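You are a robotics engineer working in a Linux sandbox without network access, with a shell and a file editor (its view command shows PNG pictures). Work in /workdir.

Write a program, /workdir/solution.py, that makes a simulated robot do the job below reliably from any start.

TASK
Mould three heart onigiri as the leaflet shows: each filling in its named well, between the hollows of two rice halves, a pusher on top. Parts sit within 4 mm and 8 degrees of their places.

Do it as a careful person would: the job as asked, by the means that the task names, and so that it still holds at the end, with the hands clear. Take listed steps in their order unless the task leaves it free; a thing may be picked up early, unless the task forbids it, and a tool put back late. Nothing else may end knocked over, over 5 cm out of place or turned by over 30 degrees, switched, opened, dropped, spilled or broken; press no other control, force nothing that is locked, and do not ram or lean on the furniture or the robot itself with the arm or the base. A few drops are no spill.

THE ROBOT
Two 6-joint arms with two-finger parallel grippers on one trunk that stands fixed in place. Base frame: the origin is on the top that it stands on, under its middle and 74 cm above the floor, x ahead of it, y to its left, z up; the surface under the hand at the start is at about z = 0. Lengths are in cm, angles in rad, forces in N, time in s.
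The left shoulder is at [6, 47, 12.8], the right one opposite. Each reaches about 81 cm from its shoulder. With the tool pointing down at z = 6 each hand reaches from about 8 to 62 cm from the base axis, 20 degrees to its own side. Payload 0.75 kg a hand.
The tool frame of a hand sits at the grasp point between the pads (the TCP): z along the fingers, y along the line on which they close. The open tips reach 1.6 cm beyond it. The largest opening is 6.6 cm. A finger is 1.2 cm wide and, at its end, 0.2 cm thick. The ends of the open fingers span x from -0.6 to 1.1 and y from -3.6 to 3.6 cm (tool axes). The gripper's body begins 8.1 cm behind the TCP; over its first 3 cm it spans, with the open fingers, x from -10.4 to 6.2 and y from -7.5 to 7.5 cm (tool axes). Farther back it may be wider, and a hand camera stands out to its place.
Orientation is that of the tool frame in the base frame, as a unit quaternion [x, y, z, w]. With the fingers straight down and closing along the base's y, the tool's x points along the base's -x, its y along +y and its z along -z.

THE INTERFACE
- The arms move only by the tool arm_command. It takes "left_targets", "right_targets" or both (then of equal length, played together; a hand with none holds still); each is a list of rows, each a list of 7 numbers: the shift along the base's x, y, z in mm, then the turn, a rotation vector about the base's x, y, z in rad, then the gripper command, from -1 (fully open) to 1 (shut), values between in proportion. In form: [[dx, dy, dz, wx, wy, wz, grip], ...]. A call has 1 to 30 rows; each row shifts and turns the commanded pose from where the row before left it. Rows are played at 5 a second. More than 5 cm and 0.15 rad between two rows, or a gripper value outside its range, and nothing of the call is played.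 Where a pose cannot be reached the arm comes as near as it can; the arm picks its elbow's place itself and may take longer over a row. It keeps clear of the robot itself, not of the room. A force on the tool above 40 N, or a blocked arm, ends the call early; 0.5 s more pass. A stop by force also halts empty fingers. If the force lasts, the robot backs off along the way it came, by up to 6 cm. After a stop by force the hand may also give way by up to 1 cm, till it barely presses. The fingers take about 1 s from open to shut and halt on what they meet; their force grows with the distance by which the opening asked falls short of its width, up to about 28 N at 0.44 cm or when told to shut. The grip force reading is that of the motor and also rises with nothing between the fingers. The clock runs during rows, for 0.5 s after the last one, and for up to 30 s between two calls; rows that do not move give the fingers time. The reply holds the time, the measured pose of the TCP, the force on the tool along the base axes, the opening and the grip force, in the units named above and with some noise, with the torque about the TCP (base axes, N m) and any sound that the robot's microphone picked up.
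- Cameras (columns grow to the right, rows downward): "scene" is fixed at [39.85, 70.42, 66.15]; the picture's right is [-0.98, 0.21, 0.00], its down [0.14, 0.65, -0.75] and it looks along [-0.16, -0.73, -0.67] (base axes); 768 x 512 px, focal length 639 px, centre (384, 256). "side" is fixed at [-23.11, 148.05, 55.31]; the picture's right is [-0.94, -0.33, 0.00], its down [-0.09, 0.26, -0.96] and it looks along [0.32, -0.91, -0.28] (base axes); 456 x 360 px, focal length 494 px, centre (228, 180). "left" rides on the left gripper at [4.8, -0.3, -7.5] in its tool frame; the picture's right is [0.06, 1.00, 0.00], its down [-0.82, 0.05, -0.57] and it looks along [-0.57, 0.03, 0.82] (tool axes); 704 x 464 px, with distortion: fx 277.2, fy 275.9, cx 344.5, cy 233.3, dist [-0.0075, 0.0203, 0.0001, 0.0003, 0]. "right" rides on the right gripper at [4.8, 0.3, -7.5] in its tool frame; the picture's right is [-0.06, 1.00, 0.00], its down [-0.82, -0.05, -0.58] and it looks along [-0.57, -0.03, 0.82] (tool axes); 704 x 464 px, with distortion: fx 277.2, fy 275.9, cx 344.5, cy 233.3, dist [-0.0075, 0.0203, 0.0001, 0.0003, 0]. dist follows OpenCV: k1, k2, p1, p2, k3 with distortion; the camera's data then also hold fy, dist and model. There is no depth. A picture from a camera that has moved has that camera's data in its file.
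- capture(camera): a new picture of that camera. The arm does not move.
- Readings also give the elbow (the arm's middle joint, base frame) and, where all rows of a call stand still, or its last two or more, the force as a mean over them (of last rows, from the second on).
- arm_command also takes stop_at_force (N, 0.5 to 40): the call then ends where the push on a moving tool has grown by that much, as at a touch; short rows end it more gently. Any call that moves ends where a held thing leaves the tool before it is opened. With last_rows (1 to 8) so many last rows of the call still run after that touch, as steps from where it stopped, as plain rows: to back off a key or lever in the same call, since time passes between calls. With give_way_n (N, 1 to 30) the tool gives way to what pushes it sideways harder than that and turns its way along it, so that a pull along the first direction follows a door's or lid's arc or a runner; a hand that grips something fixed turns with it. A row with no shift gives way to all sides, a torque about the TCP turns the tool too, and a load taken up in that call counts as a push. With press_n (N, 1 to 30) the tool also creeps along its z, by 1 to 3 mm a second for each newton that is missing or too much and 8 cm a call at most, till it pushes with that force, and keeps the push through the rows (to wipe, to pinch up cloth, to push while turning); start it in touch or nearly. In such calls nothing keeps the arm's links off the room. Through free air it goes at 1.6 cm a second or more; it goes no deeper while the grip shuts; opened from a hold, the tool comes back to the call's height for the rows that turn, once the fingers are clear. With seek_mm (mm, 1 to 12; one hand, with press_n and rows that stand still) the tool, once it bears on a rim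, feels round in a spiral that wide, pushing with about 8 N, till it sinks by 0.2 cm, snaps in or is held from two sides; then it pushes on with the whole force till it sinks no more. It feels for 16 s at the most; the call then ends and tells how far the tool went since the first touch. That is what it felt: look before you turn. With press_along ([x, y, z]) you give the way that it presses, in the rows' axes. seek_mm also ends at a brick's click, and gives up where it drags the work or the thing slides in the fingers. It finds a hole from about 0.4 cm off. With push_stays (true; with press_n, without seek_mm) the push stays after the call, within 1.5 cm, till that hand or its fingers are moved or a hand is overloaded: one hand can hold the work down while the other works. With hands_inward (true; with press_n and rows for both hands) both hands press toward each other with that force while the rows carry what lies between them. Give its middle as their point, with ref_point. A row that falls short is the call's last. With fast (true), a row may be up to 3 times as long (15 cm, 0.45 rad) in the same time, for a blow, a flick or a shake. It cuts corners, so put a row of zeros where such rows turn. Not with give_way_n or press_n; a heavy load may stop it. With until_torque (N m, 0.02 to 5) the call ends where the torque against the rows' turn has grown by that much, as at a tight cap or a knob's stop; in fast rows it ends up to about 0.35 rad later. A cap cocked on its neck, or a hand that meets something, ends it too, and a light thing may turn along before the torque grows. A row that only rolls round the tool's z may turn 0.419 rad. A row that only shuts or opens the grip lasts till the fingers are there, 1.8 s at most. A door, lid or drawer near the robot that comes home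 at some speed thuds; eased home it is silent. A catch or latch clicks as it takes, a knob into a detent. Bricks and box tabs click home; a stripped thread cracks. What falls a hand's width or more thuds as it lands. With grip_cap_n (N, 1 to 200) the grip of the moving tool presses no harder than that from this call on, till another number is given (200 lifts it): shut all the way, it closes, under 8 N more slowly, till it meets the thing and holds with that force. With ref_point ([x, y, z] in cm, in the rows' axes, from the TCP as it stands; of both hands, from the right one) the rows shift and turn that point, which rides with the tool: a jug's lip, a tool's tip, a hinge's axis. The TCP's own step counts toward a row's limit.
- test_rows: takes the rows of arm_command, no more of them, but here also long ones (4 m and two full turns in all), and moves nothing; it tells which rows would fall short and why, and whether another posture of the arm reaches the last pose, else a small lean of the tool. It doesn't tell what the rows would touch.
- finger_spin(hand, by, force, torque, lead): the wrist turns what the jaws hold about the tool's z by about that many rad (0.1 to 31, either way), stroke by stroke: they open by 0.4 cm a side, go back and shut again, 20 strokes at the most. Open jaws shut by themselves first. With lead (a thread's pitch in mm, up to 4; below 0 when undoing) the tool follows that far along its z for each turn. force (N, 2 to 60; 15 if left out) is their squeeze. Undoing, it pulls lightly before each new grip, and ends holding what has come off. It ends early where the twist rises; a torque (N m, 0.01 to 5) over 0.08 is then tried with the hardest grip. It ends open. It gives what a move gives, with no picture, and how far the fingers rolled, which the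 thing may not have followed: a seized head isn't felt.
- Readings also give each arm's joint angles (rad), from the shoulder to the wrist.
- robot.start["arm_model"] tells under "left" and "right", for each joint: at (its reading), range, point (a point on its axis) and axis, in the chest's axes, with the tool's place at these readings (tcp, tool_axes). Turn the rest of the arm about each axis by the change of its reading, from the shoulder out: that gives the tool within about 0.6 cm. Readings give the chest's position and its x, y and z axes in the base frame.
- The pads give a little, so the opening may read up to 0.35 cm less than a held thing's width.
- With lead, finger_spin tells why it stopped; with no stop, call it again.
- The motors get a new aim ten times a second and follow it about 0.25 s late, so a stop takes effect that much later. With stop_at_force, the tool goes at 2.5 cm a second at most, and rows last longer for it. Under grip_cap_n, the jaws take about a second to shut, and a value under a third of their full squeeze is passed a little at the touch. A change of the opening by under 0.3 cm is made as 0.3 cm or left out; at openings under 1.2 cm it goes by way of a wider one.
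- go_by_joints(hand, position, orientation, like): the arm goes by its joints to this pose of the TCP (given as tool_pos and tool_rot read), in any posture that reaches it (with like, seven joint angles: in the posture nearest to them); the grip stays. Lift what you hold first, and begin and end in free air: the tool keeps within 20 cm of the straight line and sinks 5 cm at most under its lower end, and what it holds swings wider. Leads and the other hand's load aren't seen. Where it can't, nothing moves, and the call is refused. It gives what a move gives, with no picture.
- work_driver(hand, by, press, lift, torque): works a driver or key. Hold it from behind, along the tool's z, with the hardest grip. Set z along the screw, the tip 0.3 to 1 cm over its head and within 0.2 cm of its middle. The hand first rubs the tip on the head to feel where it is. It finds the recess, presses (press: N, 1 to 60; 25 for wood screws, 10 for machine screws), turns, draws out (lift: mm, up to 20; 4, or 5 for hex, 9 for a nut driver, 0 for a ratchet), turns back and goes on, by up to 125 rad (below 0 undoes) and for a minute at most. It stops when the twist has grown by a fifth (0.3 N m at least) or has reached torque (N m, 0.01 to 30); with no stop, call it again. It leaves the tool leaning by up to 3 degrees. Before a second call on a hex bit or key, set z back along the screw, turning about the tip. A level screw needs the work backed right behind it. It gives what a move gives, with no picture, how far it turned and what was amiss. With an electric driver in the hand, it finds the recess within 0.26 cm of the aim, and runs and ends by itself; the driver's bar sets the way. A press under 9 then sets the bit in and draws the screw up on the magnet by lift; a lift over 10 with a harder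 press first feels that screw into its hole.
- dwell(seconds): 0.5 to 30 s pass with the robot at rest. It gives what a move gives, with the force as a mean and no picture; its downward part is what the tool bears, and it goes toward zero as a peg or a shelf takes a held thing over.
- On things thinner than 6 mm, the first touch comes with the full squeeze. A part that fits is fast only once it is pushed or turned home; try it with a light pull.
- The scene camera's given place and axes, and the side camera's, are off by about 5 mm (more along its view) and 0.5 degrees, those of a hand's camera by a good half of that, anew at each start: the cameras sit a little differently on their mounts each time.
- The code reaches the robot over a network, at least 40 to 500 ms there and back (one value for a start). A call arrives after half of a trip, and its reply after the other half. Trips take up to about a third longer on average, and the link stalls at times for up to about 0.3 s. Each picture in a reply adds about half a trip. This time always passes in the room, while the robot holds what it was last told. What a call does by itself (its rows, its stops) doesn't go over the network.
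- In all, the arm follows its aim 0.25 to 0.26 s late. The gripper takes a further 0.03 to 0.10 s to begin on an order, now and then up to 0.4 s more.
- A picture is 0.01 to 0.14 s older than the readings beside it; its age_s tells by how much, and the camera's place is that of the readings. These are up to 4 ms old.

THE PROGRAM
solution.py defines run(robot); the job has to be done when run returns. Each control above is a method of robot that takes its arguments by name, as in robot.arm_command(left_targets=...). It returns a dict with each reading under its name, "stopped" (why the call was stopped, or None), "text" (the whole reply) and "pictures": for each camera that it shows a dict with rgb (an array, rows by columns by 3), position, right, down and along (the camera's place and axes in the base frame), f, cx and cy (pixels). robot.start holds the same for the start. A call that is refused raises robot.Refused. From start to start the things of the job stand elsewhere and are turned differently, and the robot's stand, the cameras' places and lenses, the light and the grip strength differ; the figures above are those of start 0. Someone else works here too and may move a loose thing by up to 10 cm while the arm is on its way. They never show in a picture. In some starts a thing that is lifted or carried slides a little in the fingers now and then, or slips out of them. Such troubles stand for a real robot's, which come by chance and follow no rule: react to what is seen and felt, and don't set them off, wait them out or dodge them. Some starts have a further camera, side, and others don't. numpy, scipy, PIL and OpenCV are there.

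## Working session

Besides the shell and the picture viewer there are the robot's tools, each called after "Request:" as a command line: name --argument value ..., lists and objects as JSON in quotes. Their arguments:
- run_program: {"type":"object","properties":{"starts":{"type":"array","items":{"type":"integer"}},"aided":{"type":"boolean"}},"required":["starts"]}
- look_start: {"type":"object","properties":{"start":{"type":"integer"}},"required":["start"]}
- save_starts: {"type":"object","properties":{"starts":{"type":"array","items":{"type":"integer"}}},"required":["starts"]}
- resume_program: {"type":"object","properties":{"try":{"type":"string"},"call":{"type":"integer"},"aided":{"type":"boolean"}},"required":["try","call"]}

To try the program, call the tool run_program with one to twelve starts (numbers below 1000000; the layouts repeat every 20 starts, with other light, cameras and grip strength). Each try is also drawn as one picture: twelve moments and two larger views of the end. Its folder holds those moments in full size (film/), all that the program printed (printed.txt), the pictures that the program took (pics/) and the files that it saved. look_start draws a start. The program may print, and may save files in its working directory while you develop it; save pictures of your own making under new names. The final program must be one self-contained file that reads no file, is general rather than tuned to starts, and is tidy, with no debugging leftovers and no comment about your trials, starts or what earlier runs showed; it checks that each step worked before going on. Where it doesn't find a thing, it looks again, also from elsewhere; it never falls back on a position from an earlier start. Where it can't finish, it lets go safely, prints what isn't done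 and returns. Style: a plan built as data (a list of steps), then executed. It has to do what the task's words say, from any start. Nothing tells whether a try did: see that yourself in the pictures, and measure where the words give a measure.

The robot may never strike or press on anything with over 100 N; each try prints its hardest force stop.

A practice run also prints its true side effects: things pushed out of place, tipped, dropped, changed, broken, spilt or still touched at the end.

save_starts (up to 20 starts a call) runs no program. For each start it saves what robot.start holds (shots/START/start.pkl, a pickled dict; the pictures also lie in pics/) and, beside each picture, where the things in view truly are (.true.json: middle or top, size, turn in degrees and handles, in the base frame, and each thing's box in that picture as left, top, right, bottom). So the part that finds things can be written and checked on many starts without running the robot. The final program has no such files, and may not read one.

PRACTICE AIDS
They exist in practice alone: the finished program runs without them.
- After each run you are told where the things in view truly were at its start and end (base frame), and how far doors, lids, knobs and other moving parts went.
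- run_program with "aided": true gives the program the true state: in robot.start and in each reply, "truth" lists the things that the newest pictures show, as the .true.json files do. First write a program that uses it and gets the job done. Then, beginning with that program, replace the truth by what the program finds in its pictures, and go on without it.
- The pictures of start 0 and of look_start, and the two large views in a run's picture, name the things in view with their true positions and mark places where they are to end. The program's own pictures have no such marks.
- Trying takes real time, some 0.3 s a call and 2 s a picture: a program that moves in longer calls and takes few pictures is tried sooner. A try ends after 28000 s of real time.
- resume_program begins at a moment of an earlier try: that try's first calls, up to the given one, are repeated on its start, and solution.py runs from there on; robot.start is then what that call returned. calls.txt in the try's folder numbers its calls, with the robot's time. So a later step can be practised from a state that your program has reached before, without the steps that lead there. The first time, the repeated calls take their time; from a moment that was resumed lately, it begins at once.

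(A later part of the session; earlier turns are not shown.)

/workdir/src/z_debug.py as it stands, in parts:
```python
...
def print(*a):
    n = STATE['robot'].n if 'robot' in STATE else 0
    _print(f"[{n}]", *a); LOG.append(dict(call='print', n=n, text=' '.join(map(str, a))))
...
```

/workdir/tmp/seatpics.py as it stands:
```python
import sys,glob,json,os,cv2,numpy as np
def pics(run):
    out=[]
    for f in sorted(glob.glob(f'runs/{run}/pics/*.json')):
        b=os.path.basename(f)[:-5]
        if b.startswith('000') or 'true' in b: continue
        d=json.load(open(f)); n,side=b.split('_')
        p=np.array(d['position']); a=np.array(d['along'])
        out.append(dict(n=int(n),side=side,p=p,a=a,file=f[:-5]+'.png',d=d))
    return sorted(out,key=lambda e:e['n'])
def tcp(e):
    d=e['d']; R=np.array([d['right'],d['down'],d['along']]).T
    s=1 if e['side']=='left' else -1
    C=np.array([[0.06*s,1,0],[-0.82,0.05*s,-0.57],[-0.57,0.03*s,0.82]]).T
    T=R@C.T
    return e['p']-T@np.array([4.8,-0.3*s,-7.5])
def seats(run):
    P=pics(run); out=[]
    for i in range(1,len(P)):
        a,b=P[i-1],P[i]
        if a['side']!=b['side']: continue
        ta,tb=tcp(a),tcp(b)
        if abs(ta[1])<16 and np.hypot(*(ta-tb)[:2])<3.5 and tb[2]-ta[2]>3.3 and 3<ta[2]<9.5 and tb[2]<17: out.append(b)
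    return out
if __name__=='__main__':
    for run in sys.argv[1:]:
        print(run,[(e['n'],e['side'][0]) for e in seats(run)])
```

View /workdir/tmp/v.png

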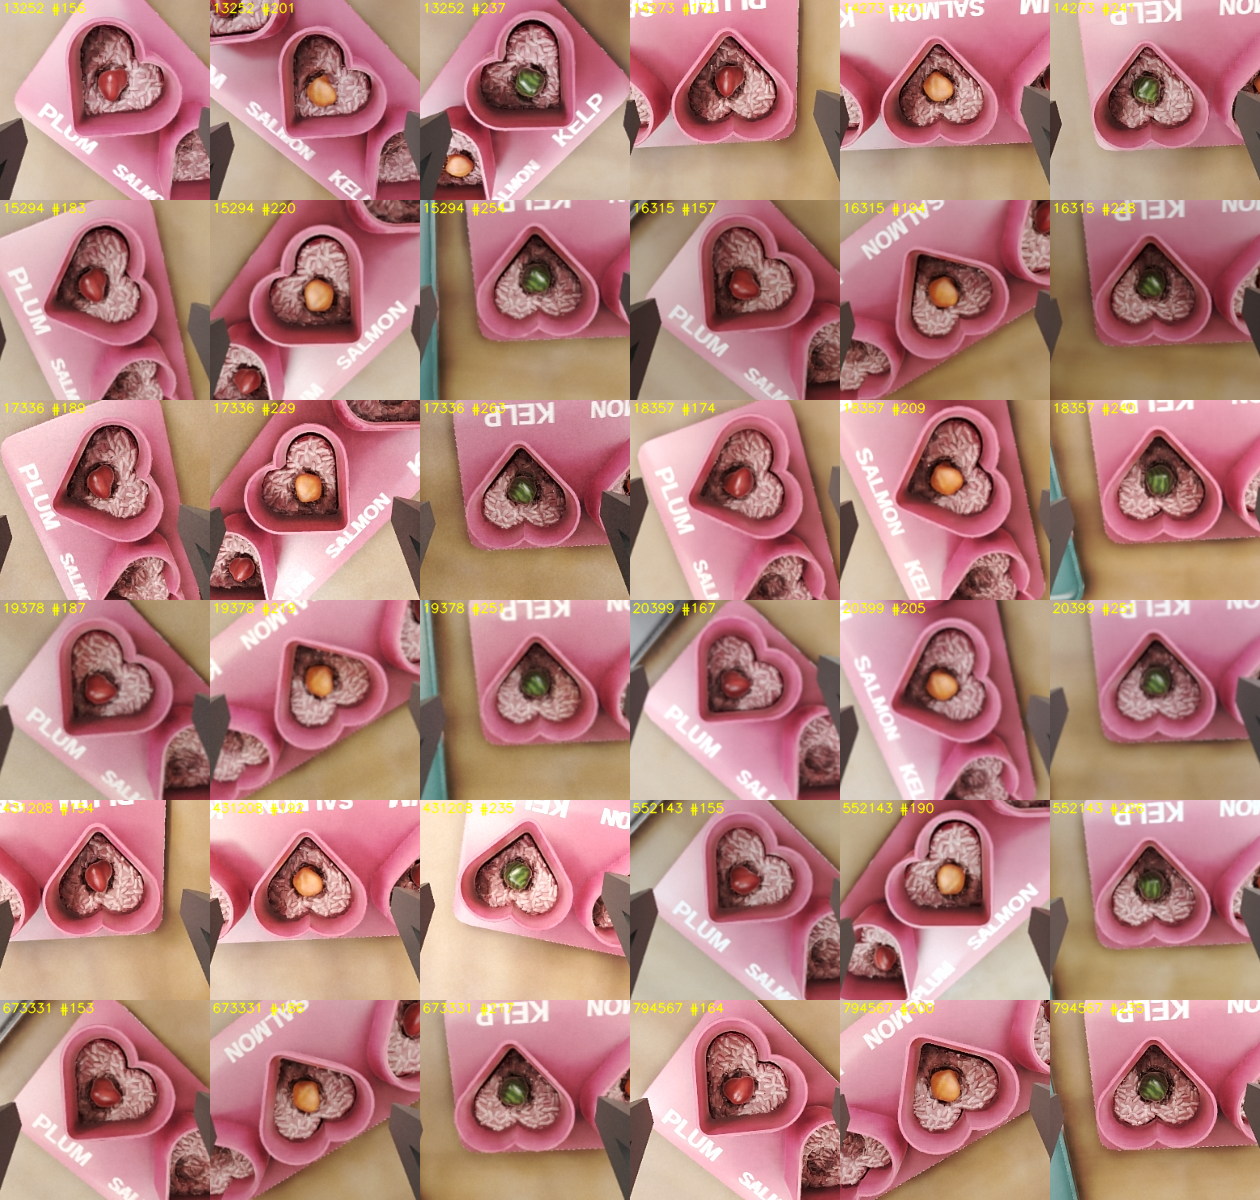

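```bash
cd /workdir; python - <<'EOF'
import sys; sys.path.insert(0,'tmp')
from seatpics import *
np.set_printoptions(precision=1,suppress=True)
for run in ('013_start17336','013_start19378'):
    print(run,[e['n'] for e in seats(run)])
print('; '.join(f"{e['n']} {tcp(e)}" for e in pics('013_start19378') if e['side']=='left'))
print('; '.join(f"{e['n']} {tcp(e)}" for e in pics('013_start17336') if e['n']>263))
import glob
ims=[]
for r in sorted(glob.glob('runs/01[23]_start*')):
    im=cv2.imread(r+'/film.png')[400:600,970:1270].copy(); im=cv2.resize(im[40:190,30:240],None,fx=1,fy=1)
    cv2.putText(im,r[14:],(2,146),0,.45,(0,255,255),1,cv2.LINE_AA); ims.append(im)
cv2.imwrite('tmp/v.png',np.vstack([np.hstack(ims[i:i+6]) for i in range(0,24,6)]))
EOF
ls runs/013_start19378/film
```

```text
013_start17336 [49, 97, 146, 189, 229, 263, 301, 336, 415, 452, 481]
013_start19378 [44, 85, 142, 187, 219, 251, 281, 314, 353, 388, 420, 448]
4 [31.9  3.9 23.8]; 7 [34.  20.2 24.1]; 9 [25.7 20.5 10.5]; 12 [25.7 20.6  5.2]; 16 [25.6 20.6  2.7]; 19 [25.6 20.7  2.6]; 21 [25.6 20.7  5.1]; 23 [37.6  7.5 12.2]; 26 [33.9  4.3  8.9]; 31 [34.1  4.3  8.1]; 34 [34.   4.3  7.8]; 39 [34.   4.3  7.1]; 44 [34.   4.3 11.2]; 47 [41.5 20.3 10.9]; 49 [41.8 20.7  5.5]; 52 [41.7 20.6  2.8]; 55 [41.7 20.6  2.7]; 57 [41.6 20.5  4.9]; 59 [33.2  3.1 12.2]; 62 [33.7 -2.2  9.1]; 66 [33.4 -2.2  7.9]; 72 [33.4 -2.1  7.3]; 77 [33.4 -2.1  6.9]; 80 [33.3 -2.1  7.1]; 85 [33.3 -1.8 10.5]; 87 [33.6 20.9 11.5]; 90 [33.9 21.4  5. ]; 95 [33.7 21.1  2.7]; 100 [33.7 21.4  2.8]; 103 [33.7 21.5  2.8]; 110 [31.8  4.1 23.6]; 113 [33.4 19.8 24.1]; 115 [32.9 21.1 10.8]; 117 [33.3 20.9  5.1]; 121 [33.4 21.   2.9]; 123 [33.4 21.1  2.8]; 125 [33.2 21.1  5.1]; 128 [33.8 -4.3 11.7]; 130 [33.5 -8.9  9.1]; 133 [33.5 -9.2  7.8]; 138 [33.5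 -9.   6.8]; 142 [33.6 -9.2 11. ]; 256 [34.3 29.7 10.2]; 258 [34.4 29.5  5. ]; 261 [34.4 29.7  2.7]; 263 [34.4 29.7  2.6]; 265 [34.5 29.6  5.3]; 267 [37.6  7.2 11.7]; 270 [34.   4.1  9.2]; 275 [33.9  4.1  7.7]; 277 [33.9  4.2  7.2]; 281 [33.8  4.2 11.3]; 283 [41.7 30.5 10.9]; 286 [42.2 30.6  4.8]; 290 [42.  30.6  2.8]; 292 [41.9 30.5  2.6]; 294 [41.8 30.6  5.1]; 298 [29.4  1.8 11.8]; 300 [33.2 -1.8  9.3]; 305 [33.2 -1.7  7.8]; 310 [33.1 -1.7  6.8]; 314 [33.  -1.8 11. ]; 318 [25.9 31.2 11.5]; 320 [25.7 31.4  4.8]; 323 [26.  31.3  2.9]; 325 [26.  31.4  2.8]; 327 [26.  31.3  5.4]; 329 [33.7 -4.  10.8]; 332 [33.3 -9.1  9.1]; 337 [33.4 -8.9  7.8]; 339 [33.4 -9.   7.9]; 343 [33.4 -8.9  6.9]; 347 [33.4 -9.1  6.9]; 349 [33.5 -9.   6.8]; 353 [33.5 -8.9 11.3]
268 [36.2 24.5  9.7]; 270 [36.1 24.2  4.9]; 273 [36.1 24.2  2.6]; 275 [36.  24.2  2.3]; 277 [35.9 24.1  4.6]; 280 [39.2  5.4 11.6]; 282 [36.3  0.9  9.2]; 287 [36.4  1.1  7.6]; 291 [36.3  1.1  7.5]; 296 [36.3  1.1  6.7]; 301 [36.1  1.3 10.4]; 303 [43.7 25.  11.2]; 305 [43.2 25.3  4.5]; 310 [43.3 25.2  2.4]; 312 [43.5 25.2  2.4]; 314 [43.5 25.3  5.2]; 317 [35.6 -0.5 11.8]; 319 [37.  -5.4  9.2]; 323 [36.8 -5.3  7.8]; 328 [37.  -5.3  6.6]; 332 [36.8 -5.3  6.9]; 336 [37.  -5.1 11.1]; 339 [27.2 25.3 11.3]; 341 [26.8 25.7  4. ]; 344 [32.2  4.  22.9]; 346 [33.8 20.1 24.3]; 348 [32.9 22.8  9.7]; 350 [32.8 22.5  4.5]; 354 [32.7 22.6  2.3]; 357 [32.6 22.6  2.1]; 359 [32.5 22.6  4.7]; 361 [37.4 -7.7 11.6]; 363 [ 38.3 -12.7   9. ]; 368 [ 38.2 -12.5   7.6]; 373 [ 38.2 -12.4   6.7]; 377 [ 37.9 -11.6   9.8]; 384 [ 25.7 -38.7  12.3]; 386 [ 25.6 -38.9   5.8]; 392 [ 25.3 -38.8   4. ]; 394 [ 25.3 -38.9   3.9]; 396 [ 25.6 -38.8   6.8]; 398 [35.1 -3.9 13.1]; 400 [35.8  0.9 10.6]; 405 [35.8  0.7  8.8]; 410 [35.8  0.7  7.6]; 415 [35.5  0.6 12. ]; 419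 [ 33.4 -37.2  12.2]; 421 [ 33.4 -37.    6.1]; 426 [ 33.4 -37.2   4. ]; 429 [ 33.3 -37.2   4.1]; 431 [ 33.4 -37.1   6.8]; 433 [31.9 -4.4 13.3]; 435 [37.  -5.3 10.7]; 440 [36.9 -5.6  9.4]; 444 [36.8 -5.6  9.2]; 448 [36.7 -5.7  7.7]; 452 [36.8 -5.5 12.4]; 456 [ 42.3 -36.   11.4]; 458 [ 42.1 -36.2   6.4]; 461 [ 42.1 -36.1   4. ]; 463 [ 42.1 -36.1   4. ]; 465 [ 42.  -36.1   6.3]; 467 [39.2 -7.7 13.8]; 469 [ 38.4 -12.8  10. ]; 473 [ 38.8 -12.6   9.1]; 476 [ 38.8 -12.7   7.7]; 481 [ 39.1 -12.4  12.5]
00_0s.png
01_28s.png
02_54s.png
03_79s.png
04_102s.png
05_129s.png
06_171s.png
07_214s.png
08_267s.png
09_336s.png
10_429s.png
11_521s.png
```

View /workdir/tmp/v.png

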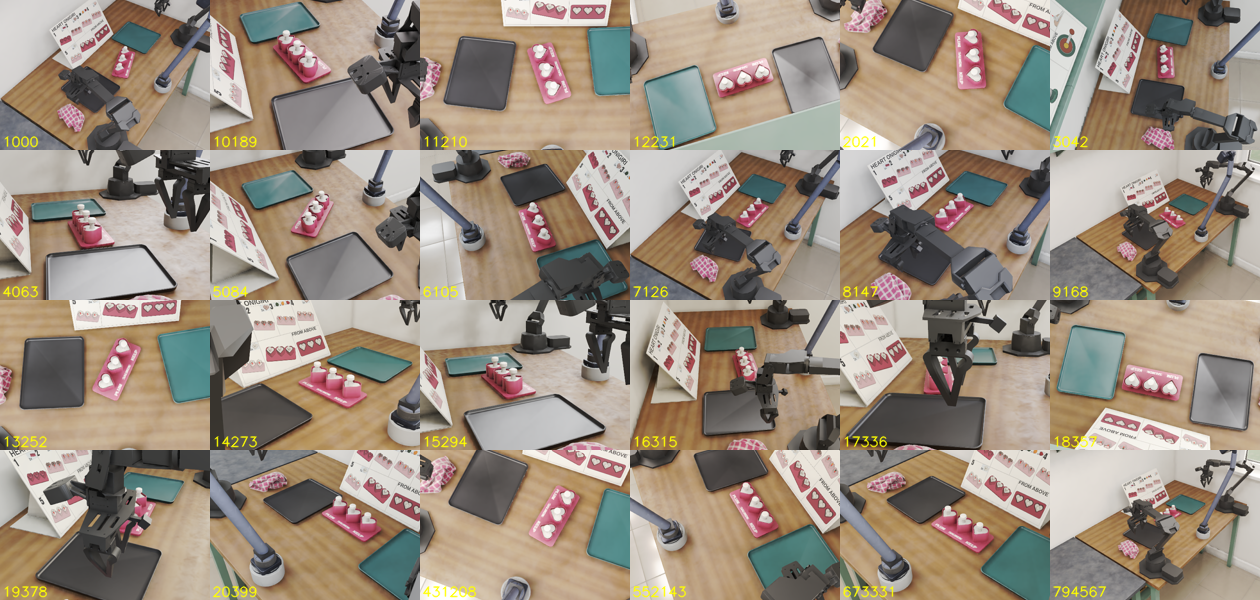

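```bash
cd /workdir; python - <<'EOF'
import sys; sys.path.insert(0,'tmp')
from seatpics import *
def tile(f,t):
    im=cv2.resize(cv2.imread(f),None,fx=.45,fy=.45,interpolation=cv2.INTER_AREA)
    cv2.putText(im,t,(4,16),0,.5,(0,255,255),1,cv2.LINE_AA); return im
ims=[]
for run,n,s in (('19378',103,'left'),('19378',115,'left'),('19378',142,'left'),('19378',448,'right'),('17336',377,'left'),('17336',415,'right'),('17336',452,'right'),('17336',481,'right')):
    ims.append(tile(f'runs/013_start{run}/pics/{n:03d}_{s}.png',f'{run} #{n}'))
for run in ('012_start8147','012_start10189','013_start13252','013_start16315','013_start17336','013_start673331'):
    P=pics(run)
    for i in range(2,len(P)):
        if P[i]['side']==P[i-1]['side'] and tcp(P[i])[2]>20 and tcp(P[i-1])[2]<14 and abs(tcp(P[i-1])[1])>14:
            print(run,P[i-2]['n'],P[i-1]['n'],tcp(P[i-2]).round(1),tcp(P[i-1]).round(1))
            for e in P[i-2:i]: ims.append(tile(e['file'],f"{run[9:]} #{e['n']}"))
ims+=[ims[0]*0]*(-len(ims)%4)
cv2.imwrite('tmp/v.png',np.vstack([np.hstack(ims[i:i+4]) for i in range(0,len(ims),4)]))
EOF
```

```text
012_start8147 10 12 [26.4 20.6 10.2] [26.6 20.5  4.7]
012_start10189 242 244 [24.7 28.8 10.4] [24.9 28.9  5.1]
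013_start13252 243 245 [27.2 29.8 10.2] [26.6 29.6  4.7]
013_start16315 332 334 [ 27.  -33.3  11.6] [ 26.8 -33.4   5.6]
013_start17336 339 341 [27.2 25.3 11.3] [26.8 25.7  4. ]
013_start673331 221 223 [26.7 27.6 10.4] [26.8 27.7  4.9]
```

View /workdir/tmp/v.png

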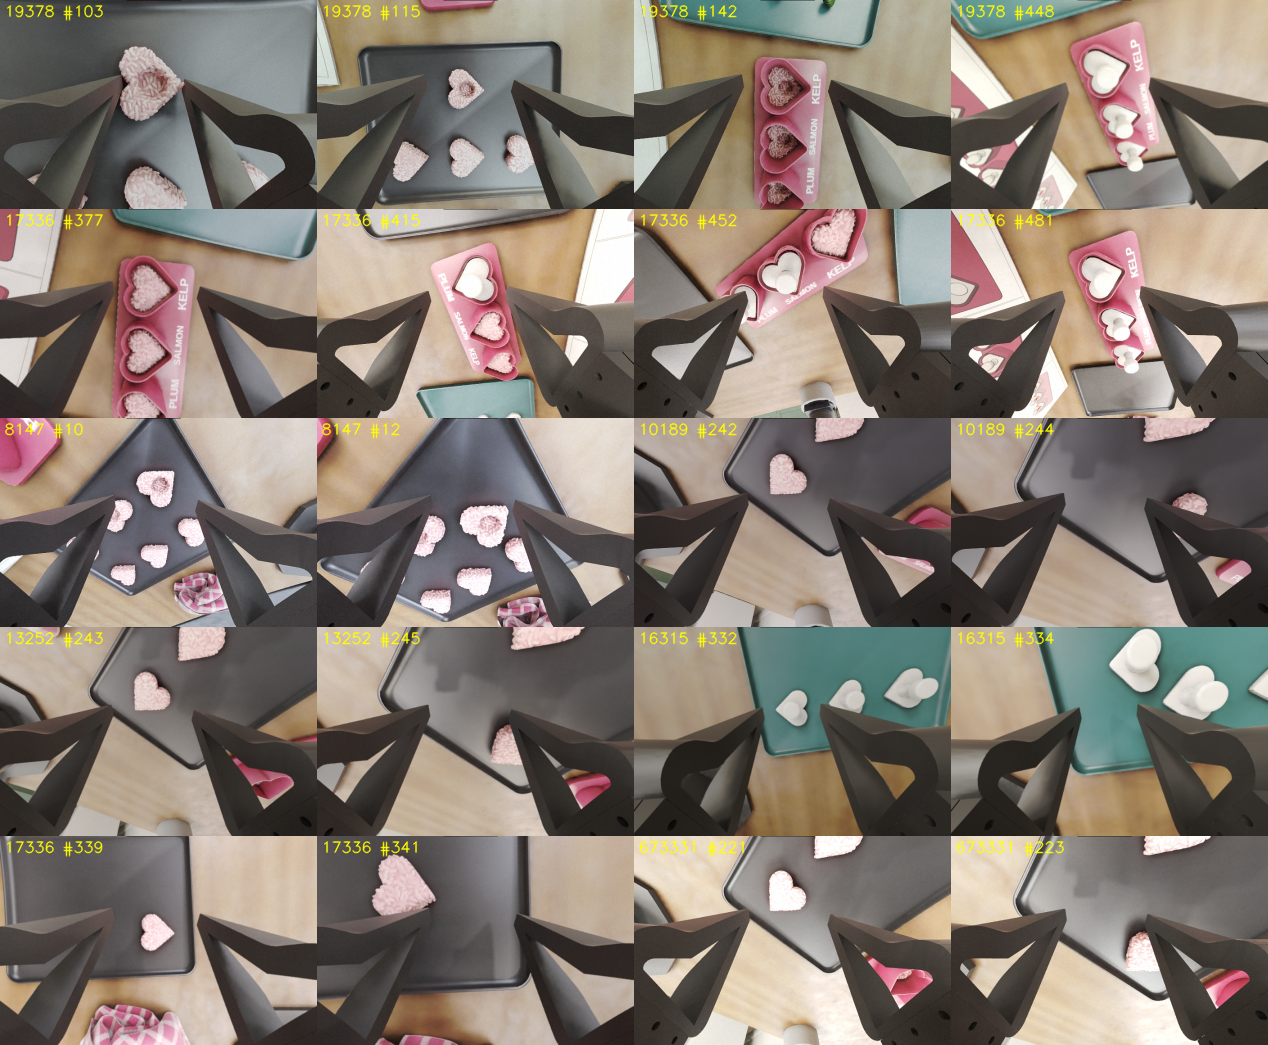

